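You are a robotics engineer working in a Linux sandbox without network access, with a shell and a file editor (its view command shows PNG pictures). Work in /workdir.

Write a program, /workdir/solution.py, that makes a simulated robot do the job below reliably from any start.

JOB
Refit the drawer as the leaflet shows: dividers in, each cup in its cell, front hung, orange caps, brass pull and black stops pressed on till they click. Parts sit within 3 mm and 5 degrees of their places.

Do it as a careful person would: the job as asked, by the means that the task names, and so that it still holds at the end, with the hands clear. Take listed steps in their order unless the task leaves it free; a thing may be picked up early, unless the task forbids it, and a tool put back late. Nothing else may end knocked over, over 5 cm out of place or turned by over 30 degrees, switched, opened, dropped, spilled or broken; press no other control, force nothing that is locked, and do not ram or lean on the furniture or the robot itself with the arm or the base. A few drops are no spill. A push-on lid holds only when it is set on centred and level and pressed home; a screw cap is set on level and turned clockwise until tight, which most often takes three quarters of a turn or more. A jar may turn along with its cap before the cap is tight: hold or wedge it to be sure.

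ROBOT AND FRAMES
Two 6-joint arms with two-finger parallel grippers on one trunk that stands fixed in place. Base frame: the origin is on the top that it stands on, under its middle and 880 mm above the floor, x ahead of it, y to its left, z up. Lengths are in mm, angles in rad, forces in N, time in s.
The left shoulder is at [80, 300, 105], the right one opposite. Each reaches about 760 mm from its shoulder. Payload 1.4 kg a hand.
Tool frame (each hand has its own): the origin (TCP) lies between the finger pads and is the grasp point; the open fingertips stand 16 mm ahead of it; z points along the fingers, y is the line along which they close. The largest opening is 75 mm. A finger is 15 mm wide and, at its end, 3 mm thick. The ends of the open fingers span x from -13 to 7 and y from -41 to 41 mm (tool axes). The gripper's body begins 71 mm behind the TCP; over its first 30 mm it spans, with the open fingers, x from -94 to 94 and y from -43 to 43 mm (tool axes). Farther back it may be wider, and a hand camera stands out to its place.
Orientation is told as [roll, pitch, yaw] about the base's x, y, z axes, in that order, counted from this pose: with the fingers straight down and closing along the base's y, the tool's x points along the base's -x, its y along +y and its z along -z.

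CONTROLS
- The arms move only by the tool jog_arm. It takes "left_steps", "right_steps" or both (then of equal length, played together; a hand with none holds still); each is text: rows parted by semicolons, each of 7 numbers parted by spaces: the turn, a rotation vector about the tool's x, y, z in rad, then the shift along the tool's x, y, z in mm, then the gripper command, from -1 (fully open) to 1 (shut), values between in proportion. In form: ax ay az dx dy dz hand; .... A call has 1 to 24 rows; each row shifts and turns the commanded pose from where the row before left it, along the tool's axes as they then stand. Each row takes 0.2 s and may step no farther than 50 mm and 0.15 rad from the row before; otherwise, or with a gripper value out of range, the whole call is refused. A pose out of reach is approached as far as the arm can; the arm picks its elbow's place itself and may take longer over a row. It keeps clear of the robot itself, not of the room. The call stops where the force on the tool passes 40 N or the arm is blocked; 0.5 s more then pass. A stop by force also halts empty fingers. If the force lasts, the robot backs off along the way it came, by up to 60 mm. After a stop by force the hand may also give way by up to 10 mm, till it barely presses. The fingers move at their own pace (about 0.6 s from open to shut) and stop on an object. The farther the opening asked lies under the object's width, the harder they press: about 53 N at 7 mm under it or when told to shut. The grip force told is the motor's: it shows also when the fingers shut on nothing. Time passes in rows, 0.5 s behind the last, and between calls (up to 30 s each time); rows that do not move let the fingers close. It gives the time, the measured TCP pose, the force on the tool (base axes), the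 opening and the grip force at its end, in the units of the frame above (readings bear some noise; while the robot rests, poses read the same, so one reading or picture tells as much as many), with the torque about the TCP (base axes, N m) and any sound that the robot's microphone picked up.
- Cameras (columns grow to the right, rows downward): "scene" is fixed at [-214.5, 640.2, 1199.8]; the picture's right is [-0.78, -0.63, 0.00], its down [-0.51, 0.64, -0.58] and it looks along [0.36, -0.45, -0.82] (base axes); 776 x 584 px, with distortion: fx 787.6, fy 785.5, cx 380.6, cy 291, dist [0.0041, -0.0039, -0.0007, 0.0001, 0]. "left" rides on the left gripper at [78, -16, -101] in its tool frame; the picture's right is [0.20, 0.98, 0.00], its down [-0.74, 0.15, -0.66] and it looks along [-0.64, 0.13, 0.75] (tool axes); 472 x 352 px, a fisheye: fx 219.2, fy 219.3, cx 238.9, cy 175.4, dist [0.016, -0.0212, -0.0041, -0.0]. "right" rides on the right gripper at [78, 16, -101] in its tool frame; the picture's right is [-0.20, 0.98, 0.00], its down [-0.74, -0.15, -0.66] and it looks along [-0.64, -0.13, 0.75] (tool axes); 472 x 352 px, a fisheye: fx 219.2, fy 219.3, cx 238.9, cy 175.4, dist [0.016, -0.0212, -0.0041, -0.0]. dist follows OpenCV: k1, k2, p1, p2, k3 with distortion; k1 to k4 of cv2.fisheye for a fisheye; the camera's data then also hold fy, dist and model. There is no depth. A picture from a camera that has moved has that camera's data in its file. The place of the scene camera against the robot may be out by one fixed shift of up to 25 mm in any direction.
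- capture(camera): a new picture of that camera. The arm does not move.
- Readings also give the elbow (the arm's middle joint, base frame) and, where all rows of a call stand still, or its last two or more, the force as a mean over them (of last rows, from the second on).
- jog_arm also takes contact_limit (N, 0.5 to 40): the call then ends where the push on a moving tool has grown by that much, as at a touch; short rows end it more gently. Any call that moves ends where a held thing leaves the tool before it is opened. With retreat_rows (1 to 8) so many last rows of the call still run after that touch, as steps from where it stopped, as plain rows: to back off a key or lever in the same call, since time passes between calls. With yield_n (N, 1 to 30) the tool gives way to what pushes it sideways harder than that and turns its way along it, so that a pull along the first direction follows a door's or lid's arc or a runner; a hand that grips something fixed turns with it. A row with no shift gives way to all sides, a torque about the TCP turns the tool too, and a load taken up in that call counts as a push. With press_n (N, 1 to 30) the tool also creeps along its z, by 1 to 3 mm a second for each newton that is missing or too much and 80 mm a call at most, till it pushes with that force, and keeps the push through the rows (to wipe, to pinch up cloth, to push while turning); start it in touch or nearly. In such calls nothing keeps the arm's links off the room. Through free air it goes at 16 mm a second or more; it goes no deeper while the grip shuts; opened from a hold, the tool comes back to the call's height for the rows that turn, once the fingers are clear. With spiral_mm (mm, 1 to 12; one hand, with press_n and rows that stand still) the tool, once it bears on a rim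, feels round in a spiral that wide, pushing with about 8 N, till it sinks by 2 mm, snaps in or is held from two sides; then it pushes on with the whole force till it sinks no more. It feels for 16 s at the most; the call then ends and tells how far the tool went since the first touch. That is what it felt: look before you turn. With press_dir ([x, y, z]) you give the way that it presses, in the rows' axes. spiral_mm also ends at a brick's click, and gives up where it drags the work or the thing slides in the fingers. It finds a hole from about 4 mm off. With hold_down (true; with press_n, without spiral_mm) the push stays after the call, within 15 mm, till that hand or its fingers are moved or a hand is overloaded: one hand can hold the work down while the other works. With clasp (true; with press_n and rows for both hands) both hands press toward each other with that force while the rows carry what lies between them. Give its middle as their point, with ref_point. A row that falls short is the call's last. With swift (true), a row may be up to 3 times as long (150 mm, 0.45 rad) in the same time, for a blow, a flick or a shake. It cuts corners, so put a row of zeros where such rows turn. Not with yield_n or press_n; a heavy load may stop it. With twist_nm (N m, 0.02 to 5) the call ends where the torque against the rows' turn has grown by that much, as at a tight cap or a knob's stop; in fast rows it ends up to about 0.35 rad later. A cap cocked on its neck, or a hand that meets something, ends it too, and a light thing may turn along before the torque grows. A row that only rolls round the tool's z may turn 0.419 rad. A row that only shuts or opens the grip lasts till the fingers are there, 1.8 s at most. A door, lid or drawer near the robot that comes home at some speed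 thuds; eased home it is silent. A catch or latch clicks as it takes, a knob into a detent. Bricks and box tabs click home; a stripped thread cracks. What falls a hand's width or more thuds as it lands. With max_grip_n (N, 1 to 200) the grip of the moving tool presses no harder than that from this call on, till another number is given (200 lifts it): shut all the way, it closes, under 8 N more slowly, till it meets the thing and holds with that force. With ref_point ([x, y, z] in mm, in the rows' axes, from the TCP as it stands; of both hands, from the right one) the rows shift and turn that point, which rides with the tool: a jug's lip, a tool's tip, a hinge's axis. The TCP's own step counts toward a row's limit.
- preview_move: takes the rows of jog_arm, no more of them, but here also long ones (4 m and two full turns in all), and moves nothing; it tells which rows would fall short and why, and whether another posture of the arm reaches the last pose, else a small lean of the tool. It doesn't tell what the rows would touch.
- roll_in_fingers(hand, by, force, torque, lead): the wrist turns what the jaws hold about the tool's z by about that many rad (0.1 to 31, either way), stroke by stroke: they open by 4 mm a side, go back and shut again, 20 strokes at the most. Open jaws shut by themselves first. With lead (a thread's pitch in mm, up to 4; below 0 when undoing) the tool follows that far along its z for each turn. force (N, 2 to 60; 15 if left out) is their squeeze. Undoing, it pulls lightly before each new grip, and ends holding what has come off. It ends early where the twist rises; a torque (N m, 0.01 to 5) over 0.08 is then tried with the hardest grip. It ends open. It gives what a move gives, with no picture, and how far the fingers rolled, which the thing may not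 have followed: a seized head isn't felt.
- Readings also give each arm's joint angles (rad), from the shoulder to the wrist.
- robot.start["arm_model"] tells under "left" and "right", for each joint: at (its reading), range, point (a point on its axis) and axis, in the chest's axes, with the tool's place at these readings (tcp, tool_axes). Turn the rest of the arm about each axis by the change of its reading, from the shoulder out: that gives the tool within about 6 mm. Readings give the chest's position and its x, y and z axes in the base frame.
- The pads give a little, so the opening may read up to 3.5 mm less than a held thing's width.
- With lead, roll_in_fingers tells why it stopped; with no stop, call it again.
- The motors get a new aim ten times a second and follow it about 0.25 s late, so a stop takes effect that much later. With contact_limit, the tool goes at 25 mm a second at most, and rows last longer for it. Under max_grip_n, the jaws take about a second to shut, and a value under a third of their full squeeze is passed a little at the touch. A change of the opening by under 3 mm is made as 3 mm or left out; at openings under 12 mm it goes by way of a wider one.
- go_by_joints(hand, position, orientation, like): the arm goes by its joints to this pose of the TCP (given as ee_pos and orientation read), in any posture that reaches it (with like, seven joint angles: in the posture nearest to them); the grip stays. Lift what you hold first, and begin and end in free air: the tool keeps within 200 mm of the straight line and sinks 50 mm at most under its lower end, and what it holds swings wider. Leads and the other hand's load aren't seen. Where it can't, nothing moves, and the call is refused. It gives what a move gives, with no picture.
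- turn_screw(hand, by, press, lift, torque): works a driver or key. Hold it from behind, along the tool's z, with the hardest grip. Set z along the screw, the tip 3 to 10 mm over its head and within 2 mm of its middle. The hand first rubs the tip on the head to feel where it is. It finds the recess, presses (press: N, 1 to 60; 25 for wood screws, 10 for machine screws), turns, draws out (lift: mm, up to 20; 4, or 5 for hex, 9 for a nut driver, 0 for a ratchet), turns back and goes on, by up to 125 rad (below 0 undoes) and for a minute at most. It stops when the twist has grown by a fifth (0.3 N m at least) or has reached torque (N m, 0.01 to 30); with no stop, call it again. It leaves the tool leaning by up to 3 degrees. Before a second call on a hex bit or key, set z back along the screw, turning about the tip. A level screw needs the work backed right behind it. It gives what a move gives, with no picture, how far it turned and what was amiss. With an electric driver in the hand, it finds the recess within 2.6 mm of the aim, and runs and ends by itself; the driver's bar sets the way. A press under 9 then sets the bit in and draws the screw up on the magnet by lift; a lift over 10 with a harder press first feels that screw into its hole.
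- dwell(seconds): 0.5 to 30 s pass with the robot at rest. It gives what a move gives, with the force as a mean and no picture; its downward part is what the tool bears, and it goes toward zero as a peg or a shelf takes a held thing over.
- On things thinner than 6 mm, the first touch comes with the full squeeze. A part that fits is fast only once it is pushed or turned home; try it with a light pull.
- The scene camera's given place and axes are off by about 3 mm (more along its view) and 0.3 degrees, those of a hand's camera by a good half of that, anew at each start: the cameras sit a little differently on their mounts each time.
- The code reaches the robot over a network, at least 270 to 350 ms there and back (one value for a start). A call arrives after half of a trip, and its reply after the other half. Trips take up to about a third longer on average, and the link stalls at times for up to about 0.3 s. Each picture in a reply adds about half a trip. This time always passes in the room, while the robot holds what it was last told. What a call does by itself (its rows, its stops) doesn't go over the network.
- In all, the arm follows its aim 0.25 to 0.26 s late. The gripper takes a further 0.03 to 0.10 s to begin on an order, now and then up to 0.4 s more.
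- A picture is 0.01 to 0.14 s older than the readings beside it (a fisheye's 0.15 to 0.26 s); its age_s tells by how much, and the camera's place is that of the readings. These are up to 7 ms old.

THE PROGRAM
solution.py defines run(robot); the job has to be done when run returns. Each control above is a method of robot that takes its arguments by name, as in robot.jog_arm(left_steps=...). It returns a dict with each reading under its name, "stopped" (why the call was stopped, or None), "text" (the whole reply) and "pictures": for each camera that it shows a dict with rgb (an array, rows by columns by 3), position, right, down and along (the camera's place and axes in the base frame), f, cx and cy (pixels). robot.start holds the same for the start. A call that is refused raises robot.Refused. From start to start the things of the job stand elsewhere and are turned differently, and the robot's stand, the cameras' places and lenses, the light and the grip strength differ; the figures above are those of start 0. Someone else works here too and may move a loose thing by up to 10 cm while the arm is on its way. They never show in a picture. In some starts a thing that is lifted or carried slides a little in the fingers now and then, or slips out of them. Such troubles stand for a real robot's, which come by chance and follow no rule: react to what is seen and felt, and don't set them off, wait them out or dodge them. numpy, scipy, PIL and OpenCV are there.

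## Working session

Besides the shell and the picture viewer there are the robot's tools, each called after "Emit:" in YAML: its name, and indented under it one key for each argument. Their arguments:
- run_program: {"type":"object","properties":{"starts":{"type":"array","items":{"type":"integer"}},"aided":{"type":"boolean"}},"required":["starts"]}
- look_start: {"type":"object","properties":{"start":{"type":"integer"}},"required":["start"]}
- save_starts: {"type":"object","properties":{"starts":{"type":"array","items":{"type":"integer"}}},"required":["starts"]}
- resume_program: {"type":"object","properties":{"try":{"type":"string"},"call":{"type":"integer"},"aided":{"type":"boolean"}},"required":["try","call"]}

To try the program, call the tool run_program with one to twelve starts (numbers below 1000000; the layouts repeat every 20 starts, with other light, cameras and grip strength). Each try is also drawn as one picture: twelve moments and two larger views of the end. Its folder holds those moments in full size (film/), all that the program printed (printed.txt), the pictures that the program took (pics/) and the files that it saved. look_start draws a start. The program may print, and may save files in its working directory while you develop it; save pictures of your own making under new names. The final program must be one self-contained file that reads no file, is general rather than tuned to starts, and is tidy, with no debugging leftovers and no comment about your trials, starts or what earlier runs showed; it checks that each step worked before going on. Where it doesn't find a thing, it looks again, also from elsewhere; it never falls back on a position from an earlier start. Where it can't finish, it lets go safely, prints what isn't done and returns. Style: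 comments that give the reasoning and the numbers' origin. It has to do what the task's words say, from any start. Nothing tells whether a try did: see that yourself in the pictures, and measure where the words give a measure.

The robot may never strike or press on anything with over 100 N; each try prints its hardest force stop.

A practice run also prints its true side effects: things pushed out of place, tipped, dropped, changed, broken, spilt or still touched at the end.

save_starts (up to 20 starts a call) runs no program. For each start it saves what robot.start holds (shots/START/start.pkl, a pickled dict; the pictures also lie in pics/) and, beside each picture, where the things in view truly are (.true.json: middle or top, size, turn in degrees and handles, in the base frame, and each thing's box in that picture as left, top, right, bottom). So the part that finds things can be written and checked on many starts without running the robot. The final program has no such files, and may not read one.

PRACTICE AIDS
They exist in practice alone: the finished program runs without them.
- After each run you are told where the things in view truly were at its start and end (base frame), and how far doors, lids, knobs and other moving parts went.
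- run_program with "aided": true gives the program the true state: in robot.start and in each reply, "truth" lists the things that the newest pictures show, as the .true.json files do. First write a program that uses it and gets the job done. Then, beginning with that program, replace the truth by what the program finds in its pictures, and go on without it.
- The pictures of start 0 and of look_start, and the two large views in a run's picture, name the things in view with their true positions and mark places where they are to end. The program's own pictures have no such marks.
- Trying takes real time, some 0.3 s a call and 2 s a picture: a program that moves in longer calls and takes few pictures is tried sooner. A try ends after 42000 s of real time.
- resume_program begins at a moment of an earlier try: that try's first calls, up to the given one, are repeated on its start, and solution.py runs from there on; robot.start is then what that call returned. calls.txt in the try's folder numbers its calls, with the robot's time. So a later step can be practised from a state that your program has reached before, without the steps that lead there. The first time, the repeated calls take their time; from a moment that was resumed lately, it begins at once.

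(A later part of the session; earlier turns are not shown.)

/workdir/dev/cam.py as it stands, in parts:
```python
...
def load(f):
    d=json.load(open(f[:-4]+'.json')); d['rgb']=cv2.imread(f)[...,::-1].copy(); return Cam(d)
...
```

```bash
cd /workdir && cat > dev/t.py <<'E'
import pickle,sys,numpy as np
np.set_printoptions(precision=0,suppress=True,linewidth=220,formatter={'float':lambda v:'%5.1f'%v})
S=np.array([1,-1,1,-1,1,1])
A=pickle.load(open('runs/012_start0/exp.pkl','rb'));B=pickle.load(open('runs/012_start1/exp.pkl','rb'))
for a,b in zip(A,B):
    c=a[1]*S
    print('%-11s %3.0f'%(a[0],c[0]),*[(m*S-(c if a[0] not in('up','down','stay','init') else 0)) for m in a[2]+b[2]])
E
python3 dev/t.py
```

```text
init          0 [ -8.8 -17.4 -14.7 -12.5 -12.1 -10.6] [ -7.1 -17.8 -13.2 -13.6 -13.4  -9.1] [ -9.7 -16.2 -13.7 -14.5 -11.2 -11.6] [ -4.2 -13.7 -12.6 -12.5 -11.2 -12.8]
up            2 [ -8.1 -17.4 -14.2 -12.6  -8.9  -8.0] [ -7.2 -17.2 -12.3 -11.0 -13.5  -9.1] [ -9.6 -13.7 -12.5 -12.0  -8.4  -9.2] [ -4.2 -13.5 -12.4 -11.8 -10.0 -10.8]
up            4 [ -6.1 -16.3 -13.2 -11.7  -7.2  -7.8] [ -6.7 -13.9 -12.0 -10.3 -13.0  -7.2] [ -9.1 -13.4 -11.8 -11.5  -8.3  -8.7] [ -3.6 -15.0 -13.4 -12.9  -8.9 -10.3]
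up            6 [ -5.5 -16.7 -12.0 -10.0  -7.1  -7.2] [ -3.5 -14.3 -11.1 -10.3 -11.1  -7.1] [  0.9  -8.9  -6.0  -6.3  -1.3  -3.4] [ -3.7 -11.5 -10.5  -8.3  -9.6  -9.9]
up            8 [ -5.7 -15.2 -10.2  -8.0  -8.1  -7.3] [ -3.2 -14.4 -11.2 -10.3 -11.1  -6.8] [  0.9  -8.9  -6.0  -6.3  -1.3  -3.4] [ -1.5 -10.0  -9.0  -6.8  -4.9  -5.6]
up           10 [  1.9  -9.6  -7.7  -5.1   0.8  -3.2] [  0.4  -5.8  -5.6  -4.2  -7.1   3.5] [  1.0  -8.6  -5.7  -6.3  -1.3  -3.2] [ -0.7 -11.1  -9.7  -8.0  -3.8  -5.0]
up           12 [  2.6  -7.4  -5.7  -4.2   2.7  -2.4] [  3.4  -7.0  -6.7  -5.4  -5.4   2.3] [  5.6  -4.9  -5.0  -4.7   3.1   2.7] [  0.9   1.6   0.8  -2.1   0.6  -0.7]
up           14 [  4.2  -4.9  -1.0   0.5   5.1   4.3] [  4.0  -6.0  -3.8  -5.2  -4.4   2.8] [  6.5  -3.4  -4.0  -3.5   6.2   5.6] [  0.9   4.7   3.3   2.2   1.3  -0.2]
up           16 [  4.4  -5.2   0.3   2.1   5.2   4.6] [  9.7   4.8   2.6   2.5   3.4  11.5] [  6.5  -3.4  -4.0  -3.5   6.2   5.6] [  1.3   5.0   3.9   2.6   1.4   0.2]
up           18 [  4.9  -4.9   1.0   2.5   5.3   5.0] [  9.7   4.8   3.1   2.9   3.4  11.5] [  7.2  -4.6  -4.7  -4.7   7.3   6.2] [  3.2   5.7   4.5   2.7   1.7   2.1]
up           20 [  5.8  -4.8   1.1   2.6   5.4   5.9] [ 12.8   4.0   2.4   2.8   7.2  12.5] [ 14.1   0.4   0.5   1.7  14.6   8.6] [  3.1   5.7   5.0   3.2   1.9   3.0]
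up           22 [ 11.6   8.5   9.4   9.5  10.8   8.8] [ 12.8   4.0   2.4   2.8   7.2  12.5] [ 12.9   2.8   3.5   5.8  12.7   8.7] [ 13.4  12.1   8.9   5.3  10.2   5.6]
up           24 [ 11.8  10.0  11.2  12.5  11.7   9.2] [ 12.9   4.4   3.1   3.1   7.2  12.6] [ 13.6   3.5   4.1   5.0  13.7  11.3] [ 14.1  12.2   9.2   5.9  13.3   5.4]
up           26 [ 12.3  10.2  11.4  12.6  11.8   9.7] [ 13.0   4.7   3.5   3.1   7.2  12.7] [ 14.0  11.3  10.4   8.0  13.7  12.1] [ 13.2  14.6  14.5  10.7  12.7   7.6]
up           28 [ 12.4  10.6  12.1  12.9  11.8   9.8] [ 19.8  15.5  13.9  13.4  16.7  15.3] [ 14.3  10.9   9.9   7.9  13.4  10.5] [ 14.4  16.7  16.5  15.3  13.0  10.2]
up           30 [ 15.2  11.4  12.5  13.1  15.3  16.5] [ 20.1  15.0  13.9  13.4  18.2  20.5] [ 19.7  15.4  14.0  13.5  21.3  20.1] [ 15.6  16.8  16.5  15.4  13.3  11.4]
stay         30 [ 16.8  12.4  13.4  13.5  16.1  16.2] [ 19.6  14.9  15.0  14.6  18.1  20.0] [ 21.0  15.1  14.2  14.3  24.2  23.3] [ 15.6  16.8  17.0  15.8  13.3  11.4]
stay         30 [ 17.0  12.7  13.7  13.4  16.2  16.3] [ 19.6  14.9  15.4  14.9  18.1  20.0] [ 21.1  15.5  14.9  14.6  24.2  23.5] [ 14.6  16.3  16.4  14.7  11.3  10.3]
stay         30 [ 17.6  11.1  12.7  12.3  17.2  16.8] [ 19.7  15.3  15.8  14.8  17.9  19.2] [ 21.1  15.5  14.9  14.5  23.8  21.5] [ 15.4  15.1  15.7  13.5  12.4  10.9]
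down         27 [ 17.7  11.5  13.0  12.2  17.2  16.9] [ 20.1  15.2  15.7  14.9  18.0  19.5] [ 20.1  15.0  14.4  13.5  21.8  20.5] [ 15.4  15.1  15.7  13.5  12.4  10.9]
down         24 [ 16.5  11.5  13.4  12.5  17.0  15.7] [ 19.1  14.2  15.1  14.0  17.6  19.4] [ 19.3  15.3  14.6  13.6  22.1  21.7] [ 15.0  15.2  15.8  13.5  12.3  10.5]
down         21 [ 16.4  11.3  13.2  12.1  16.1  15.6] [ 19.1  14.2  15.1  14.0  17.6  19.4] [ 19.3  15.3  15.0  13.9  22.1  21.7] [ 13.8  15.5  16.1  13.5  12.5  11.3]
down         18 [ 14.1  10.8  13.1  12.5  16.0  15.3] [ 17.2  15.2  15.2  13.4  16.1  18.5] [ 19.3  15.3  15.0  13.9  22.1  21.7] [ 13.4  15.6  16.6  13.9  12.4  11.0]
down         15 [ 12.8  10.1  12.9  12.0  16.4  14.9] [ 15.8  15.1  14.7  13.2  16.4  20.2] [ 18.9  15.4  15.1  13.9  22.0  21.3] [ 10.2  14.9  15.5  12.5  10.4   9.7]
down         12 [ 12.8  10.1  12.9  12.0  16.4  14.9] [ 15.8  15.1  14.7  13.2  16.4  20.2] [ 15.7  14.4  13.7  12.2  19.2  16.1] [  9.7  14.6  14.8  12.0  10.3   9.2]
down          9 [ 11.1   9.6  12.0  10.8  14.7  10.2] [ 10.1  14.6  15.4  13.5  14.2   8.6] [ 13.9  13.6  12.3  11.4  18.9  14.3] [ 10.3  15.0  15.3  12.7  11.7  11.8]
down          6 [  9.1   9.8  12.6  11.0  14.3   8.2] [  9.5  15.2  16.0  14.4  15.8   8.1] [ 13.4  13.4  12.0  11.4  18.8  13.8] [  8.4  15.7  17.5  14.2  11.5  10.9]
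down          3 [  9.2   9.0  12.3  11.5  14.3   8.3] [  4.6  12.3  13.7   9.9  14.9   6.7] [  5.1  14.0  11.6  10.4  12.3  10.6] [  3.6  17.2  18.0  14.8  10.2   9.3]
down          0 [  0.8   8.7  11.4   8.1   8.9   2.8] [  3.0  11.6  15.3   7.8  12.8   6.8] [  4.2  12.5  10.1   7.3  10.4   4.6] [ -3.9  15.8  16.2  11.1   8.0   1.6]
down         -3 [ -1.1   9.8  11.6   5.6   8.2   0.8] [ -0.3  11.3  14.2   6.7  12.3   3.5] [ -1.4  13.6  11.4   8.5   5.9   2.1] [ -5.2  13.5  14.0   7.2   4.7  -2.9]
down         -6 [ -5.0   5.8   7.7  -1.6   2.7  -6.7] [ -5.0   8.1  13.6   6.5   6.9  -7.2] [ -1.9  14.5  12.3   9.6   4.0   1.8] [ -5.3  13.1  13.7   7.2   4.6  -3.0]
down         -9 [ -8.1   4.6   6.2  -3.4   0.1 -11.8] [ -5.9   8.0  13.1   6.2   5.0 -10.1] [ -7.5   1.6   7.9   0.0  -2.1  -4.5] [ -6.0   5.1  11.1   1.1   2.3  -6.8]
down        -12 [-11.0   4.4   5.9  -4.7  -4.0 -12.8] [ -7.2   1.2   6.4  -1.7   2.8 -10.1] [-12.1   1.5   5.7  -4.5  -4.5 -11.2] [-10.2   3.2   6.6  -1.9   1.6 -10.9]
down        -15 [-14.5   2.9   4.9  -7.4  -5.8 -13.6] [-13.0   0.4   5.6  -2.5  -0.6 -12.0] [-12.9   1.7   5.9  -3.9  -5.5 -13.9] [-11.8  -3.3   2.6  -7.5  -0.6 -11.3]
down        -18 [-15.8   0.1   2.4  -8.3  -7.7 -15.0] [-19.5  -0.3   4.8  -4.8  -4.7 -15.6] [-18.5  -5.1   1.3  -7.9 -10.2 -15.0] [-14.6  -4.5  -0.1 -10.3  -0.8 -10.2]
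down        -21 [-21.5  -4.5  -1.8 -12.3 -11.4 -17.2] [-19.5 -10.1  -4.4 -11.4  -6.9 -18.3] [-19.5  -6.7  -2.2 -13.1 -12.0 -16.3] [-23.7  -8.5  -1.9 -12.1  -9.8 -19.6]
down        -24 [-22.3  -4.4  -2.1 -13.8 -13.3 -18.0] [-19.4 -12.0  -6.6 -16.8  -7.9 -20.6] [-20.6  -8.0  -3.8 -13.5 -12.2 -17.5] [-23.6  -9.1  -4.0 -12.7 -10.2 -19.4]
down        -27 [-27.6  -9.4  -6.8 -19.7 -17.8 -28.7] [-24.4 -16.4 -11.5 -19.5 -11.8 -23.8] [-25.4 -17.1  -9.4 -18.5 -16.8 -24.9] [-27.9 -11.3  -5.7 -15.8 -16.3 -25.0]
down        -30 [-27.8 -13.6 -11.0 -23.6 -18.3 -31.3] [-25.5 -17.0 -12.0 -20.4 -13.4 -23.0] [-27.1 -17.7 -12.0 -22.8 -20.7 -27.9] [-30.9 -14.7 -11.2 -19.0 -20.0 -29.1]
down        -33 [-32.3 -22.5 -20.0 -29.0 -23.6 -33.3] [-29.7 -16.0 -12.7 -24.6 -17.4 -32.3] [-31.9 -17.8 -12.1 -22.8 -20.4 -31.6] [-33.1 -20.9 -15.3 -24.8 -21.5 -31.0]
down        -36 [-31.9 -21.8 -19.7 -30.3 -23.0 -33.0] [-30.6 -18.4 -16.2 -26.9 -21.4 -33.3] [-38.1 -18.6 -15.3 -25.0 -27.9 -33.9] [-32.4 -21.6 -15.2 -26.3 -21.8 -28.6]
down        -39 [-35.6 -21.8 -19.7 -29.9 -24.1 -36.6] [-35.5 -23.5 -22.2 -28.6 -24.8 -35.3] [-37.5 -19.7 -16.7 -26.6 -28.2 -33.4] [-41.0 -25.6 -21.7 -32.3 -27.2 -36.5]
down        -42 [-42.2 -27.6 -24.3 -35.1 -29.0 -39.9] [-39.1 -22.3 -21.5 -29.6 -25.3 -38.9] [-38.6 -26.9 -22.1 -31.8 -29.9 -39.1] [-42.6 -25.5 -21.6 -34.2 -31.9 -42.2]
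down        -45 [-43.2 -28.4 -26.1 -37.4 -30.8 -41.0] [-44.7 -34.5 -34.7 -40.4 -31.4 -46.4] [-45.0 -27.0 -22.6 -32.2 -37.4 -41.6] [-45.1 -26.2 -22.6 -34.9 -32.3 -44.7]
down        -48 [-45.1 -36.5 -34.4 -42.9 -35.1 -49.4] [-48.4 -36.5 -36.2 -44.2 -34.8 -47.5] [-46.0 -28.3 -24.6 -33.8 -38.7 -44.7] [-50.4 -33.0 -28.1 -37.2 -38.3 -45.5]
down        -51 [-45.9 -36.2 -34.5 -43.8 -36.0 -49.2] [-49.0 -35.0 -34.8 -42.7 -35.9 -48.0] [-50.8 -33.8 -28.1 -39.7 -43.5 -52.2] [-52.9 -32.6 -31.0 -40.2 -39.8 -46.0]
runup slow    0 [-18.8 -12.8 -14.2 -17.8 -13.8 -21.5] [-13.8 -14.7 -15.5 -18.5 -12.2 -17.6] [-16.8 -14.6 -19.0 -21.4 -10.9 -20.5] [-18.6 -16.4 -22.7 -25.3 -16.2 -23.5]
runup slow    0 [-16.2 -17.9 -17.6 -21.3 -13.0 -15.5] [-20.9 -12.8 -13.5 -20.8 -16.4 -22.9] [-19.6 -13.8 -19.5 -22.3 -14.1 -23.3] [-14.4 -12.2 -17.2 -21.7  -8.2 -23.1]
runup slow    1 [-18.8 -12.8 -12.3 -14.8 -15.3 -19.3] [-21.0 -12.1 -13.3 -15.9 -16.3 -22.4] [-16.5 -13.2 -15.3 -20.0  -9.5 -20.2] [-21.6 -15.3 -23.4 -28.0 -17.0 -28.4]
runup slow    2 [-19.7 -12.9 -13.6 -17.2 -12.5 -24.2] [-16.4 -13.4 -14.9 -21.0 -14.0 -18.3] [-16.8 -13.1 -14.9 -19.5  -8.6 -20.4] [-20.9 -12.4 -17.2 -22.7 -14.7 -27.4]
runup slow    3 [-20.3 -20.1 -21.0 -21.7 -11.2 -23.1] [-18.9 -14.1 -16.8 -22.4 -13.4 -20.6] [-21.0 -14.8 -15.8 -20.4  -8.8 -24.7] [-19.7 -14.6 -19.2 -24.4 -11.3 -26.4]
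runup slow    4 [-19.9 -20.1 -21.1 -24.4 -11.0 -22.9] [-20.7 -15.8 -15.7 -21.4 -16.0 -20.5] [-19.5 -13.7 -14.5 -19.2  -8.5 -24.9] [-20.5 -13.4 -18.2 -22.6 -11.2 -24.9]
runup slow    6 [-24.8 -15.0 -15.5 -17.0 -15.6 -28.8] [-18.8 -15.1 -15.9 -21.9 -13.6 -22.4] [-20.3 -15.0 -16.2 -21.5 -12.2 -23.8] [-25.7  -7.8 -13.8 -20.2 -17.5 -31.4]
runup slow    0 [-18.1 -17.7 -16.2 -19.1  -9.0 -21.2] [-21.8  -9.3 -12.2 -20.5 -13.9 -25.5] [-23.1 -14.6 -13.0 -18.7 -12.4 -25.1] [-26.2 -14.9 -17.8 -24.1 -15.8 -33.1]
runup slow    0 [-17.8 -21.5 -22.0 -22.0  -8.5 -20.9] [-25.4 -11.4  -9.5 -18.7 -17.1 -27.3] [-21.8 -12.9 -12.6 -19.1  -8.8 -27.6] [-27.2 -10.6 -16.7 -23.8 -17.7 -31.8]
runup slow    1 [-23.4 -16.3 -15.9 -19.6 -15.3 -26.3] [-24.0 -10.2 -11.5 -21.8 -16.0 -25.9] [-25.3 -12.2 -13.0 -17.6 -13.8 -26.8] [-26.6 -10.4 -15.3 -22.3 -12.6 -33.0]
runup slow    2 [-22.7 -17.0 -16.1 -17.5 -11.7 -25.3] [-26.5 -11.6 -13.3 -22.5 -15.8 -30.3] [-25.4 -15.4 -13.5 -22.0 -11.2 -27.5] [-26.1 -10.3 -14.9 -22.3 -12.5 -32.5]
runup slow    3 [-31.4 -17.5 -19.9 -19.9 -17.3 -31.7] [-24.9 -13.4 -10.5 -19.0 -13.1 -24.8] [-29.1 -11.4 -13.2 -21.3 -13.0 -33.6] [-30.5 -12.6 -17.5 -22.5 -17.5 -32.9]
runup slow    4 [-23.8 -17.6 -19.2 -20.4 -10.9 -26.2] [-30.7 -13.1 -11.7 -21.1 -17.5 -30.4] [-30.0  -9.8  -9.0 -19.5 -13.5 -31.5] [-23.6 -12.8 -13.4 -21.5 -12.7 -30.2]
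runup slow    6 [-27.4 -16.7 -18.1 -18.1 -13.8 -31.5] [-30.3 -10.8  -9.3 -20.5 -17.1 -29.9] [-30.6 -11.7 -11.3 -19.9 -12.1 -33.9] [-30.5  -7.6 -12.4 -21.1 -13.2 -38.3]
runup fast    0 [-25.3 -20.1 -22.5 -22.4 -17.6 -32.2] [-31.7  -8.1 -11.8 -22.1 -23.0 -37.3] [-27.9  -9.5 -11.3 -21.4 -15.1 -35.7] [-33.8  -6.3 -12.0 -21.8 -20.8 -36.2]
runup fast    0 [-30.0 -16.1 -14.4 -18.9 -16.8 -30.0] [-31.4  -5.6 -10.2 -19.8 -21.6 -32.8] [-29.2  -8.6 -11.3 -20.7 -16.3 -36.8] [-29.5  -2.3  -8.8 -21.7 -17.3 -33.9]
runup fast    1 [-31.7 -20.4 -22.1 -23.7 -18.3 -34.6] [-33.2  -6.6  -8.8 -18.7 -23.0 -36.5] [-31.4  -5.4  -6.0 -18.0 -18.3 -37.8] [-30.6  -7.0 -12.0 -23.3 -19.9 -37.1]
runup fast    2 [-23.9 -13.9 -15.8 -18.8 -13.2 -28.4] [-29.8  -6.0  -8.3 -18.8 -18.5 -31.2] [-30.9  -7.0 -10.8 -20.9 -17.3 -37.2] [-33.5  -4.8  -9.3 -22.7 -21.1 -35.9]
runup fast    3 [-30.3 -17.0 -17.9 -21.1 -16.0 -32.9] [-37.2  -6.9  -8.9 -20.5 -25.0 -38.5] [-27.4  -7.1  -9.3 -19.2 -12.7 -30.7] [-33.3  -6.4 -13.5 -25.2 -20.1 -35.7]
runup fast    4 [-27.5 -16.5 -17.9 -22.0 -14.1 -30.1] [-33.1  -5.6  -7.4 -19.3 -24.6 -38.3] [-26.0  -9.6 -10.4 -19.5 -14.6 -32.3] [-33.3  -6.9 -13.3 -23.4 -19.6 -39.4]
runup fast    6 [-26.4 -17.0 -20.9 -24.8 -17.1 -31.8] [-34.5  -8.7  -9.6 -20.1 -24.3 -39.6] [-29.8  -9.5  -9.8 -21.1 -16.9 -36.1] [-28.3  -8.5 -12.8 -21.7 -17.0 -32.4]
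runup vslow   0 [-27.4 -20.6 -20.9 -22.5 -13.6 -30.5] [-34.4  -3.5  -3.5 -17.0 -20.6 -32.9] [-25.7  -8.1  -7.9 -18.6  -7.9 -27.5] [-30.5 -13.8 -13.1 -22.6 -15.2 -35.6]
runup vslow   0 [-30.7 -23.6 -22.5 -24.3 -11.3 -29.1] [-34.4  -5.6  -5.8 -18.8 -17.5 -34.0] [-28.3  -8.5  -7.9 -20.0 -10.9 -30.2] [-37.1 -10.4 -12.9 -21.3 -21.2 -39.7]
runup vslow   1 [-33.0 -16.2 -17.1 -20.6 -16.4 -35.7] [-36.8  -8.3  -8.4 -20.0 -20.9 -36.5] [-28.8  -7.7  -8.5 -18.2 -10.8 -30.3] [-33.8  -2.9  -9.0 -20.5 -17.3 -36.0]
runup vslow   2 [-29.8 -18.1 -20.0 -23.7 -13.5 -32.6] [-31.6  -6.1  -7.9 -21.9 -14.5 -38.1] [-33.0 -13.4 -13.0 -21.3 -13.5 -32.8] [-35.4 -10.1 -13.2 -22.9 -15.9 -38.0]
runup vslow   3 [-35.2 -14.7 -19.4 -24.6 -17.3 -37.7] [-41.0  -7.2  -9.8 -23.0 -16.2 -40.5] [-33.1 -12.9 -12.9 -23.5 -11.7 -33.0] [-36.1 -14.7 -20.6 -27.0 -17.2 -40.6]
runup vslow   4 [-33.6 -13.3 -16.1 -20.0 -15.9 -33.8] [-40.9  -9.4 -14.4 -28.5 -21.1 -38.6] [-36.6 -12.2 -14.0 -24.5 -13.5 -38.2] [-31.9  -6.8 -10.2 -19.3  -9.9 -34.9]
runup vslow   6 [-31.1 -20.6 -22.2 -23.1 -14.1 -35.5] [-41.6  -8.4 -12.4 -27.0 -20.5 -43.0] [-36.0 -12.2 -14.5 -24.4 -13.2 -33.4] [-39.1  -7.6 -15.9 -25.9 -15.2 -40.0]
degauss1      0 [-22.0   3.1   3.6  -7.4  -1.0 -23.8] [-28.6  12.2  11.6 -12.7  -6.3 -28.7] [-27.2  12.8  12.6 -10.1  -2.5 -26.1] [-29.2   9.0  10.8  -9.0  -2.0 -26.2]
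degauss1      0 [-21.8   0.1   2.5  -5.5  -0.9 -23.5] [-29.4   9.2   6.2 -11.7  -6.4 -30.1] [-27.4  11.0  12.6  -8.4  -2.6 -26.3] [-30.2  11.6  11.9  -6.1  -2.5 -26.7]
degauss1      2 [-21.8   2.5   1.3  -6.4  -2.8 -23.1] [-33.3  12.2   9.0 -10.3  -8.3 -32.7] [-27.4   8.9  10.2  -9.3  -2.2 -24.2] [-32.3  10.4  10.7  -7.1  -2.8 -28.8]
degauss1      4 [-24.1   2.5   2.0  -6.0  -1.7 -22.3] [-30.9  10.1  11.4  -7.1  -7.0 -28.3] [-28.5  11.6   8.0 -10.6  -4.6 -28.7] [-34.1   9.9   8.5  -9.3  -4.0 -28.4]
degauss1      6 [-25.9   3.4   2.7  -5.6  -3.1 -24.8] [-31.6  11.5   9.7  -8.9  -7.4 -29.7] [-27.3  11.2   9.5 -11.0  -2.9 -25.7] [-34.3  13.0   9.8  -8.4  -5.9 -28.3]
degauss1     -4 [-21.6   2.5   4.7  -2.5  -0.1 -25.3] [-28.0   8.8   6.7  -7.0   1.1 -26.7] [-24.8  10.4  14.1  -3.4  -0.5 -23.8] [-31.5  12.9  15.5  -2.1   1.6 -28.2]
degauss1     10 [-27.8  -0.8  -3.2 -11.2  -7.1 -28.8] [-34.8  12.9   8.1 -14.0 -10.2 -33.7] [-33.6  10.7   6.6 -11.3  -8.6 -31.4] [-36.7   8.8   9.3  -9.9  -8.0 -36.7]
degauss2      0 [-29.2  -5.9  -5.7 -10.3  -5.3 -29.1] [-33.3  13.7  11.0  -6.5  -6.1 -31.5] [-29.4   6.0   9.3  -7.2  -5.5 -30.3] [-35.4  17.0   8.8  -7.3  -4.0 -34.1]
degauss2      0 [-29.8  -7.6  -5.3  -7.5  -4.2 -27.7] [-33.6  12.6  10.0  -6.4  -6.2 -31.8] [-28.5   7.5   8.7  -7.5  -2.4 -27.3] [-33.8   8.1   8.0  -7.3  -3.8 -34.3]
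degauss2      2 [-27.2   4.0   0.7  -5.1  -4.9 -28.1] [-35.0   9.7   5.4  -5.4  -6.0 -31.8] [-30.0  12.2  11.5  -8.6  -3.6 -28.5] [-36.6   9.1  11.1  -7.4  -4.2 -35.1]
degauss2      4 [-28.4  -2.2  -2.7  -9.2  -3.4 -27.8] [-33.3  14.5   8.2  -9.2  -7.7 -32.1] [-32.7  10.2  12.8  -5.5  -4.3 -30.0] [-34.4  14.3  12.4  -6.6  -2.8 -35.3]
degauss2      6 [-30.6   0.7  -1.4  -8.1  -5.2 -31.5] [-32.2   8.8   9.3  -7.7  -7.3 -32.4] [-32.7  11.7  10.7  -8.2  -7.4 -34.6] [-36.6  14.6  11.7  -8.5  -2.8 -35.4]
degauss2     -4 [-29.4  -5.5  -3.5 -10.3  -5.1 -31.7] [-33.5  10.7   8.7  -9.2  -2.7 -34.3] [-33.4  12.7  11.6  -8.2  -6.4 -34.2] [-39.2  12.7  13.2  -8.5  -5.4 -40.1]
degauss2     10 [-28.7  -4.8  -5.1 -12.9  -5.6 -32.0] [-34.0  13.5   9.3  -7.6  -7.8 -33.3] [-33.5  15.5  14.5  -9.1  -6.0 -32.3] [-39.2  15.7  14.2  -8.5  -8.2 -38.8]
```

```bash
cd /workdir && cat > dev/t.py <<'E'
import pickle,sys,numpy as np
np.set_printoptions(precision=0,suppress=True,linewidth=220,formatter={'float':lambda v:'%5.1f'%v})
S=np.array([1,-1,1,-1,1,1])
A=pickle.load(open('runs/012_start0/exp.pkl','rb'));B=pickle.load(open('runs/012_start1/exp.pkl','rb'))
for a,b in zip(A,B):
    c=a[1]*S
    print('%-11s %3.0f'%(a[0],c[0]),*[(m*1e3*S-(c if a[0] not in('up','down','stay','init') else 0)) for m in a[4]+b[4]])
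E
python3 dev/t.py
```

```text
init          0 [ -9.1 -18.4 -15.9 -14.2 -11.4 -10.0] [ -6.8 -17.3 -13.8 -13.3 -14.0  -8.7] [-10.0 -15.6 -11.6 -12.8 -13.0 -11.9] [ -4.5 -12.6 -13.4 -13.2 -10.1 -11.6]
up            2 [ -9.1 -18.4 -15.9 -14.2 -10.4  -9.0] [ -6.8 -17.3 -13.8 -11.3 -14.0  -8.7] [-10.0 -13.6 -11.6 -11.8  -9.0  -9.9] [ -2.5 -12.6 -11.4 -11.2  -8.1  -9.6]
up            4 [ -7.1 -16.4 -15.9 -14.2  -8.4  -9.0] [ -5.8 -14.3 -11.8 -11.3 -12.0  -5.7] [-10.0 -13.6 -11.6 -11.8  -9.0  -9.9] [ -2.5 -12.6 -11.4 -11.2  -8.1  -9.6]
up            6 [ -6.1 -16.4 -11.9 -10.2  -8.4  -7.0] [ -1.8 -14.3 -11.8 -10.3  -9.0  -5.7] [ -0.0  -8.6  -5.6  -5.8  -2.0  -4.9] [ -2.5  -9.6 -10.4  -8.2  -8.1  -9.6]
up            8 [ -6.1 -16.4 -11.9 -10.2  -8.4  -7.0] [ -1.8 -14.3 -11.8 -10.3  -9.0  -5.7] [ -0.0  -8.6  -5.6  -5.8  -2.0  -4.9] [ -1.5  -9.6  -8.4  -8.2  -3.1  -4.6]
up           10 [  0.9  -9.4  -8.9  -5.2   0.6  -3.0] [  0.2  -7.3  -6.8  -6.3  -9.0   3.3] [ -0.0  -8.6  -4.6  -5.8  -2.0  -4.9] [ -1.5  -9.6  -8.4  -8.2  -3.1  -4.6]
up           12 [  0.9  -7.4  -6.9  -5.2   2.6  -3.0] [  3.2  -5.3  -6.8  -4.3  -5.0   3.3] [  6.0  -4.6  -4.6  -4.8   5.0   4.1] [  0.5   2.4   3.6  -1.2   0.9  -0.6]
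up           14 [  2.9  -6.4  -2.9  -1.2   3.6   4.0] [  3.2  -5.3  -3.8  -4.3  -5.0   3.3] [  7.0  -3.6  -4.6  -4.8   7.0   5.1] [  2.5   6.4   3.6   2.8   1.9   0.4]
up           16 [  4.9  -6.4  -1.9  -0.2   5.6   5.0] [ 10.2   4.7   2.2   2.7   4.0  12.3] [  7.0  -3.6  -4.6  -4.8   7.0   5.1] [  2.5   6.4   3.6   2.8   1.9   0.4]
up           18 [  4.9  -6.4   0.1   1.8   5.6   5.0] [ 10.2   4.7   2.2   2.7   4.0  12.3] [  7.0  -3.6  -2.6  -4.8   7.0   5.1] [  4.5   6.4   3.6   2.8   1.9   2.4]
up           20 [  4.9  -6.4   0.1   1.8   5.6   5.0] [ 12.2   4.7   3.2   3.7   7.0  12.3] [ 14.0   1.4   1.4   2.2  14.0   9.1] [  4.5   6.4   5.6   2.8   1.9   4.4]
up           22 [  9.9   9.6   9.1   8.8  10.6   7.0] [ 12.2   4.7   3.2   3.7   7.0  12.3] [ 14.0   1.4   2.4   4.2  14.0   9.1] [ 14.5  11.4   9.6   3.8  10.9   6.4]
up           24 [  9.9   9.6   9.1  10.8  10.6   9.0] [ 12.2   4.7   3.2   3.7   7.0  12.3] [ 14.0   3.4   4.4   4.2  14.0  11.1] [ 14.5  11.4   9.6   5.8  12.9   6.4]
up           26 [ 11.9   9.6  11.1  10.8  10.6   9.0] [ 14.2   4.7   3.2   3.7   7.0  12.3] [ 14.0  12.4   9.4   8.2  14.0  11.1] [ 14.5  14.4  16.6  10.8  12.9   7.4]
up           28 [ 11.9   9.6  11.1  10.8  10.6   9.0] [ 19.2  15.7  14.2  12.7  16.0  15.3] [ 14.0  12.4  11.4   8.2  14.0  11.1] [ 14.5  16.4  16.6  14.8  12.9  11.4]
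up           30 [ 13.9   9.6  11.1  12.8  14.6  14.0] [ 19.2  15.7  14.2  12.7  17.0  19.3] [ 20.0  15.4  15.4  13.2  22.0  19.1] [ 16.5  16.4  16.6  14.8  12.9  13.4]
stay         30 [ 16.9  11.6  11.1  12.8  17.6  16.0] [ 21.2  15.7  14.2  12.7  17.0  19.3] [ 20.0  15.4  15.4  15.2  22.0  21.1] [ 16.5  16.4  17.6  14.8  12.9  13.4]
stay         30 [ 16.9  11.6  11.1  12.8  17.6  16.0] [ 21.2  15.7  14.2  12.7  17.0  19.3] [ 21.0  15.4  15.4  15.2  22.0  21.1] [ 16.5  16.4  17.6  14.8  12.9  13.4]
stay         30 [ 16.9  11.6  12.1  12.8  17.6  16.0] [ 21.2  15.7  14.2  12.7  17.0  20.3] [ 21.0  17.4  16.4  15.2  22.0  23.1] [ 16.5  16.4  17.6  14.8  12.9  13.4]
down         27 [ 16.9  11.6  12.1  12.8  17.6  16.0] [ 21.2  15.7  14.2  12.7  17.0  20.3] [ 21.0  15.4  15.4  15.2  22.0  21.1] [ 16.5  16.4  17.6  14.8  12.9  13.4]
down         24 [ 14.9  11.6  12.1  12.8  16.6  16.0] [ 19.2  15.7  14.2  12.7  17.0  19.3] [ 20.0  15.4  15.4  15.2  22.0  21.1] [ 16.5  16.4  17.6  14.8  12.9  13.4]
down         21 [ 14.9  11.6  12.1  12.8  16.6  16.0] [ 19.2  15.7  14.2  12.7  17.0  19.3] [ 20.0  15.4  15.4  15.2  22.0  21.1] [ 14.5  16.4  17.6  14.8  12.9  13.4]
down         18 [ 13.9  11.6  12.1  12.8  16.6  16.0] [ 17.2  15.7  14.2  12.7  16.0  19.3] [ 20.0  15.4  16.4  15.2  22.0  21.1] [ 14.5  16.4  17.6  14.8  12.9  13.4]
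down         15 [ 11.9  11.6  12.1  10.8  14.6  14.0] [ 15.2  15.7  14.2  12.7  16.0  19.3] [ 20.0  15.4  15.4  13.2  22.0  21.1] [ 11.5  16.4  17.6  14.8  12.9  11.4]
down         12 [ 11.9  11.6  12.1  10.8  14.6  14.0] [ 15.2  15.7  14.2  12.7  16.0  19.3] [ 16.0  15.4  15.4  13.2  20.0  16.1] [ 11.5  16.4  17.6  14.8  12.9  11.4]
down          9 [ 11.9  11.6  12.1  10.8  16.6  11.0] [ 10.2  13.7  14.2  12.7  14.0  10.3] [ 14.0  15.4  15.4  13.2  19.0  14.1] [ 11.5  16.4  17.6  14.8  12.9  11.4]
down          6 [  7.9   9.6  12.1  10.8  14.6   9.0] [  8.2  13.7  14.2  12.7  14.0   8.3] [ 13.0  15.4  15.4  13.2  19.0  14.1] [  7.5  16.4  17.6  12.8  10.9  11.4]
down          3 [  7.9   9.6  12.1  10.8  14.6   7.0] [  5.2  13.7  14.2   9.7  14.0   6.3] [  6.0  14.4  13.4  11.2  14.0  12.1] [  4.5  16.4  16.6  12.8  10.9   9.4]
down          0 [ -0.1   9.6  11.1   8.8   9.6   4.0] [  3.2   9.7  12.2   5.7  12.0   6.3] [  6.0  14.4  13.4   9.2  12.0   5.1] [ -4.5  14.4  16.6  10.8   7.9   2.4]
down         -3 [ -2.1   9.6  11.1   5.8   7.6   2.0] [  1.2   9.7  12.2   5.7  12.0   3.3] [ -1.0  14.4  13.4   9.2   7.0   4.1] [ -4.5  14.4  16.6   9.8   5.9  -0.6]
down         -6 [ -6.1   5.6   9.1  -1.2   2.6  -7.0] [ -5.8   6.7  12.2   5.7   7.0  -7.7] [ -1.0  14.4  11.4   8.2   3.0   2.1] [ -4.5  14.4  16.6   9.8   5.9  -0.6]
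down         -9 [ -9.1   5.6   7.1  -3.2   0.6 -12.0] [ -5.8   6.7  12.2   5.7   5.0  -8.7] [ -8.0   3.4   9.4   1.2  -2.0  -4.9] [ -6.5   6.4  10.6   0.8   1.9  -6.6]
down        -12 [-11.1   4.6   5.1  -5.2  -3.4 -12.0] [ -5.8  -0.3   5.2  -3.3   4.0  -8.7] [-12.0   3.4   8.4  -2.8  -4.0 -11.9] [ -9.5   4.4   7.6  -1.2   0.9  -9.6]
down        -15 [-14.1   2.6   4.1  -8.2  -6.4 -14.0] [-13.8  -0.3   5.2  -3.3  -2.0 -12.7] [-14.0   3.4   8.4  -2.8  -4.0 -13.9] [-11.5  -2.6   2.6  -8.2  -1.1  -9.6]
down        -18 [-16.1   0.6   2.1  -8.2  -6.4 -14.0] [-19.8  -0.3   3.2  -4.3  -5.0 -15.7] [-17.0  -4.6   1.4  -7.8  -9.0 -13.9] [-15.5  -2.6   2.6  -8.2  -1.1  -9.6]
down        -21 [-21.1  -4.4  -2.9 -14.2 -11.4 -17.0] [-19.8 -10.3  -4.8 -11.3  -7.0 -17.7] [-19.0  -6.6  -2.6 -12.8 -11.0 -15.9] [-23.5  -7.6   0.6 -11.2 -10.1 -20.6]
down        -24 [-21.1  -6.4  -2.9 -15.2 -11.4 -19.0] [-19.8 -12.3  -6.8 -17.3  -9.0 -21.7] [-21.0  -6.6  -2.6 -12.8 -13.0 -16.9] [-23.5  -7.6  -3.4 -13.2 -10.1 -20.6]
down        -27 [-28.1 -11.4  -9.9 -22.2 -18.4 -30.0] [-24.8 -16.3 -11.8 -18.3 -12.0 -21.7] [-27.0 -15.6  -7.6 -18.8 -18.0 -25.9] [-27.5  -9.6  -3.4 -15.2 -15.1 -23.6]
down        -30 [-28.1 -13.4 -11.9 -24.2 -18.4 -31.0] [-24.8 -16.3 -11.8 -20.3 -12.0 -21.7] [-27.0 -17.6 -11.6 -23.8 -20.0 -27.9] [-30.5 -12.6 -10.4 -18.2 -20.1 -28.6]
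down        -33 [-32.1 -21.4 -20.9 -29.2 -22.4 -33.0] [-29.8 -16.3 -13.8 -24.3 -17.0 -31.7] [-31.0 -17.6 -11.6 -23.8 -20.0 -30.9] [-32.5 -19.6 -13.4 -24.2 -20.1 -28.6]
down        -36 [-33.1 -21.4 -20.9 -31.2 -24.4 -33.0] [-29.8 -19.3 -17.8 -25.3 -21.0 -31.7] [-38.0 -17.6 -14.6 -25.8 -27.0 -32.9] [-32.5 -19.6 -15.4 -25.2 -22.1 -28.6]
down        -39 [-37.1 -21.4 -20.9 -31.2 -24.4 -37.0] [-34.8 -23.3 -22.8 -29.3 -24.0 -35.7] [-38.0 -18.6 -14.6 -26.8 -30.0 -34.9] [-41.5 -25.6 -22.4 -32.2 -27.1 -37.6]
down        -42 [-42.1 -27.4 -25.9 -36.2 -29.4 -38.0] [-38.8 -23.3 -22.8 -31.3 -26.0 -38.7] [-38.0 -25.6 -21.6 -32.8 -30.0 -39.9] [-41.5 -25.6 -22.4 -34.2 -31.1 -41.6]
down        -45 [-42.1 -27.4 -27.9 -38.2 -29.4 -40.0] [-43.8 -33.3 -34.8 -39.3 -31.0 -45.7] [-45.0 -25.6 -21.6 -32.8 -37.0 -41.9] [-42.5 -25.6 -22.4 -34.2 -31.1 -42.6]
down        -48 [-46.1 -37.4 -35.9 -43.2 -36.4 -49.0] [-46.8 -37.3 -36.8 -43.3 -35.0 -47.7] [-47.0 -25.6 -21.6 -32.8 -39.0 -43.9] [-49.5 -32.6 -27.4 -38.2 -38.1 -42.6]
down        -51 [-46.1 -37.4 -35.9 -45.2 -36.4 -49.0] [-48.8 -37.3 -36.8 -43.3 -35.0 -47.7] [-50.0 -31.6 -26.6 -39.8 -42.0 -51.9] [-51.5 -32.6 -30.4 -39.2 -40.1 -46.6]
runup slow    0 [-20.1 -13.4 -13.9 -17.2 -13.4 -23.0] [-13.8 -16.3 -17.8 -20.3 -12.0 -17.7] [-17.0 -13.6 -18.6 -21.8 -11.0 -20.9] [-16.5 -14.6 -20.4 -24.2 -17.1 -21.6]
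runup slow    0 [-18.1 -18.4 -18.9 -22.2 -13.4 -17.0] [-19.8 -14.3 -15.8 -20.3 -16.0 -21.7] [-21.0 -13.6 -18.6 -21.8 -14.0 -22.9] [-13.5  -9.6 -13.4 -20.2  -8.1 -21.6]
runup slow    1 [-21.1 -14.4 -14.9 -16.2 -16.4 -22.0] [-20.8 -13.3 -16.8 -18.3 -17.0 -22.7] [-18.0 -12.6 -13.6 -19.8 -10.0 -21.9] [-21.5 -13.6 -21.4 -26.2 -16.1 -28.6]
runup slow    2 [-20.1 -13.4 -13.9 -17.2 -12.4 -25.0] [-15.8 -14.3 -17.8 -22.3 -12.0 -17.7] [-19.0 -12.6 -13.6 -20.8  -9.0 -22.9] [-20.5  -9.6 -15.4 -20.2 -15.1 -25.6]
runup slow    3 [-21.1 -19.4 -21.9 -22.2 -11.4 -24.0] [-18.8 -13.3 -18.8 -23.3 -13.0 -20.7] [-22.0 -13.6 -14.6 -21.8 -10.0 -25.9] [-18.5 -12.6 -16.4 -23.2 -11.1 -24.6]
runup slow    4 [-20.1 -18.4 -20.9 -25.2 -10.4 -23.0] [-19.8 -16.3 -17.8 -22.3 -16.0 -19.7] [-21.0 -12.6 -13.6 -20.8 -10.0 -26.9] [-19.5 -13.6 -17.4 -21.2 -10.1 -24.6]
runup slow    6 [-26.1 -15.4 -15.9 -16.2 -16.4 -29.0] [-18.8 -16.3 -17.8 -23.3 -13.0 -20.7] [-20.0 -12.6 -13.6 -20.8 -12.0 -22.9] [-24.5  -6.6 -12.4 -19.2 -18.1 -29.6]
runup slow    0 [-20.1 -16.4 -15.9 -19.2 -10.4 -21.0] [-20.8  -9.3 -11.8 -20.3 -14.0 -26.7] [-24.0 -11.6 -11.6 -18.8 -13.0 -25.9] [-25.5 -14.6 -17.4 -24.2 -15.1 -32.6]
runup slow    0 [-18.1 -21.4 -22.9 -22.2  -8.4 -23.0] [-24.8 -10.3 -10.8 -18.3 -17.0 -26.7] [-22.0 -11.6 -11.6 -19.8  -9.0 -27.9] [-27.5  -9.6 -15.4 -24.2 -17.1 -30.6]
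runup slow    1 [-24.1 -15.4 -16.9 -20.2 -16.4 -27.0] [-23.8 -11.3 -12.8 -21.3 -15.0 -25.7] [-25.0 -11.6 -12.6 -19.8 -14.0 -28.9] [-26.5  -8.6 -12.4 -21.2 -13.1 -33.6]
runup slow    2 [-23.1 -18.4 -17.9 -17.2 -12.4 -26.0] [-26.8 -11.3 -13.8 -22.3 -16.0 -30.7] [-26.0 -13.6 -11.6 -20.8 -11.0 -27.9] [-25.5  -7.6 -12.4 -20.2 -14.1 -32.6]
runup slow    3 [-31.1 -19.4 -21.9 -22.2 -18.4 -33.0] [-23.8 -12.3 -11.8 -20.3 -13.0 -25.7] [-29.0  -9.6 -12.6 -21.8 -12.0 -33.9] [-30.5 -10.6 -14.4 -21.2 -16.1 -31.6]
runup slow    4 [-25.1 -17.4 -19.9 -19.2 -12.4 -28.0] [-29.8 -13.3 -12.8 -21.3 -18.0 -30.7] [-30.0  -8.6  -8.6 -18.8 -15.0 -31.9] [-22.5 -11.6 -10.4 -19.2 -12.1 -29.6]
runup slow    6 [-29.1 -17.4 -17.9 -18.2 -14.4 -30.0] [-28.8 -11.3 -10.8 -21.3 -16.0 -28.7] [-30.0 -10.6 -10.6 -18.8 -12.0 -33.9] [-29.5  -6.6 -12.4 -21.2 -14.1 -36.6]
runup fast    0 [-26.1 -20.4 -23.9 -22.2 -18.4 -33.0] [-31.8  -9.3 -11.8 -22.3 -23.0 -36.7] [-27.0  -8.6  -9.6 -19.8 -14.0 -34.9] [-32.5  -5.6 -11.4 -22.2 -20.1 -35.6]
runup fast    0 [-30.1 -16.4 -15.9 -21.2 -17.4 -30.0] [-31.8  -7.3 -11.8 -20.3 -23.0 -33.7] [-29.0  -8.6 -11.6 -19.8 -16.0 -36.9] [-28.5  -0.6  -8.4 -20.2 -17.1 -32.6]
runup fast    1 [-31.1 -19.4 -21.9 -23.2 -18.4 -34.0] [-32.8  -8.3  -9.8 -19.3 -24.0 -36.7] [-32.0  -4.6  -5.6 -17.8 -17.0 -37.9] [-29.5  -5.6 -11.4 -23.2 -20.1 -36.6]
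runup fast    2 [-25.1 -15.4 -17.9 -21.2 -13.4 -30.0] [-29.8  -5.3  -8.8 -19.3 -19.0 -31.7] [-31.0  -5.6  -9.6 -20.8 -18.0 -38.9] [-32.5  -4.6  -8.4 -22.2 -21.1 -36.6]
runup fast    3 [-31.1 -16.4 -18.9 -22.2 -16.4 -34.0] [-35.8  -6.3  -9.8 -21.3 -24.0 -38.7] [-29.0  -6.6  -8.6 -19.8 -14.0 -30.9] [-31.5  -5.6 -13.4 -25.2 -20.1 -35.6]
runup fast    4 [-29.1 -17.4 -19.9 -23.2 -15.4 -30.0] [-31.8  -6.3  -8.8 -21.3 -25.0 -37.7] [-26.0  -8.6  -9.6 -20.8 -15.0 -31.9] [-32.5  -6.6 -12.4 -22.2 -19.1 -38.6]
runup fast    6 [-27.1 -17.4 -22.9 -27.2 -17.4 -32.0] [-33.8  -9.3 -10.8 -21.3 -25.0 -39.7] [-30.0  -7.6  -8.6 -20.8 -17.0 -35.9] [-27.5  -6.6 -10.4 -21.2 -18.1 -31.6]
runup vslow   0 [-28.1 -21.4 -22.9 -24.2 -13.4 -31.0] [-32.8  -3.3  -4.8 -18.3 -19.0 -31.7] [-26.0  -8.6  -7.6 -18.8  -7.0 -27.9] [-28.5 -11.6 -11.4 -22.2 -15.1 -34.6]
runup vslow   0 [-32.1 -23.4 -22.9 -26.2 -13.4 -31.0] [-34.8  -7.3  -8.8 -20.3 -17.0 -35.7] [-29.0  -8.6  -7.6 -19.8 -11.0 -30.9] [-35.5  -7.6 -11.4 -22.2 -20.1 -39.6]
runup vslow   1 [-34.1 -15.4 -16.9 -22.2 -18.4 -36.0] [-35.8  -8.3  -9.8 -21.3 -22.0 -37.7] [-28.0  -5.6  -6.6 -17.8 -10.0 -30.9] [-33.5  -1.6  -7.4 -21.2 -16.1 -35.6]
runup vslow   2 [-30.1 -18.4 -20.9 -24.2 -13.4 -33.0] [-31.8  -7.3 -10.8 -24.3 -12.0 -37.7] [-33.0 -12.6 -11.6 -20.8 -13.0 -31.9] [-34.5  -9.6 -12.4 -22.2 -15.1 -37.6]
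runup vslow   3 [-36.1 -16.4 -21.9 -25.2 -18.4 -38.0] [-39.8  -6.3  -9.8 -21.3 -15.0 -39.7] [-32.0 -11.6 -12.6 -22.8 -12.0 -32.9] [-35.5 -12.6 -18.4 -27.2 -16.1 -40.6]
runup vslow   4 [-34.1 -15.4 -19.9 -21.2 -15.4 -34.0] [-40.8  -9.3 -15.8 -29.3 -21.0 -39.7] [-37.0 -12.6 -13.6 -23.8 -13.0 -38.9] [-31.5  -8.6 -12.4 -21.2 -10.1 -34.6]
runup vslow   6 [-32.1 -20.4 -22.9 -23.2 -14.4 -36.0] [-40.8  -9.3 -14.8 -28.3 -20.0 -41.7] [-35.0 -12.6 -13.6 -24.8 -12.0 -33.9] [-38.5  -6.6 -14.4 -24.2 -16.1 -40.6]
degauss1      0 [-23.1   4.6   4.1  -8.2  -1.4 -24.0] [-27.8  11.7  12.2 -11.3  -5.0 -28.7] [-26.0  14.4  15.4  -9.8  -2.0 -25.9] [-28.5   9.4  10.6  -8.2  -3.1 -25.6]
degauss1      0 [-23.1   0.6   2.1  -7.2  -1.4 -24.0] [-29.8   9.7   5.2 -11.3  -7.0 -29.7] [-27.0  12.4  15.4  -7.8  -2.0 -25.9] [-28.5  11.4  10.6  -6.2  -3.1 -27.6]
degauss1      2 [-22.1   0.6   0.1  -7.2  -3.4 -25.0] [-31.8  11.7   8.2 -12.3  -7.0 -31.7] [-28.0  10.4  11.4  -9.8  -2.0 -25.9] [-32.5  11.4  10.6  -6.2  -3.1 -27.6]
degauss1      4 [-25.1   1.6   0.1  -7.2  -1.4 -23.0] [-31.8   7.7   8.2  -8.3  -7.0 -28.7] [-26.0  13.4   9.4  -9.8  -3.0 -26.9] [-32.5  10.4  10.6  -8.2  -3.1 -27.6]
degauss1      6 [-26.1   1.6   1.1  -7.2  -3.4 -25.0] [-31.8  10.7   8.2 -10.3  -8.0 -30.7] [-28.0  13.4  12.4  -8.8  -3.0 -26.9] [-33.5  14.4  10.6  -9.2  -5.1 -26.6]
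degauss1     -4 [-21.1   1.6   2.1  -3.2   0.6 -24.0] [-27.8   8.7   6.2  -7.3   1.0 -27.7] [-23.0  11.4  15.4  -3.8  -0.0 -23.9] [-31.5  13.4  16.6  -2.2   0.9 -28.6]
degauss1     10 [-28.1  -2.4  -4.9 -13.2  -6.4 -29.0] [-34.8  12.7   7.2 -14.3 -10.0 -32.7] [-32.0  11.4   6.4 -12.8  -7.0 -30.9] [-37.5   8.4   9.6 -11.2  -8.1 -37.6]
degauss2      0 [-30.1  -6.4  -4.9 -10.2  -4.4 -30.0] [-31.8  13.7   9.2  -8.3  -5.0 -29.7] [-29.0   7.4  11.4  -5.8  -6.0 -30.9] [-35.5  16.4   9.6  -8.2  -5.1 -34.6]
degauss2      0 [-30.1  -7.4  -6.9  -8.2  -4.4 -30.0] [-31.8  11.7   9.2  -6.3  -5.0 -31.7] [-29.0   8.4   9.4  -5.8  -2.0 -27.9] [-34.5   9.4   9.6  -8.2  -5.1 -34.6]
degauss2      2 [-27.1   3.6   0.1  -5.2  -5.4 -28.0] [-33.8   9.7   5.2  -6.3  -5.0 -30.7] [-31.0  13.4  13.4  -7.8  -4.0 -29.9] [-36.5  11.4  12.6  -6.2  -5.1 -36.6]
degauss2      4 [-29.1  -1.4  -1.9  -9.2  -3.4 -28.0] [-33.8  12.7   6.2 -10.3  -7.0 -30.7] [-31.0  10.4  12.4  -6.8  -4.0 -29.9] [-34.5  14.4  12.6  -7.2  -3.1 -34.6]
degauss2      6 [-31.1  -0.4  -1.9  -9.2  -5.4 -32.0] [-31.8   9.7  10.2  -7.3  -8.0 -32.7] [-33.0  13.4  12.4  -8.8  -8.0 -33.9] [-36.5  15.4  13.6  -9.2  -4.1 -36.6]
degauss2     -4 [-29.1  -5.4  -4.9 -11.2  -4.4 -31.0] [-32.8  10.7   7.2  -9.3  -3.0 -34.7] [-34.0  14.4  13.4  -7.8  -7.0 -33.9] [-37.5  11.4  13.6  -9.2  -4.1 -37.6]
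degauss2     10 [-30.1  -5.4  -5.9 -13.2  -6.4 -31.0] [-34.8  12.7   7.2  -9.3  -8.0 -32.7] [-34.0  16.4  15.4  -8.8  -5.0 -30.9] [-38.5  17.4  16.6  -7.2  -8.1 -38.6]
```

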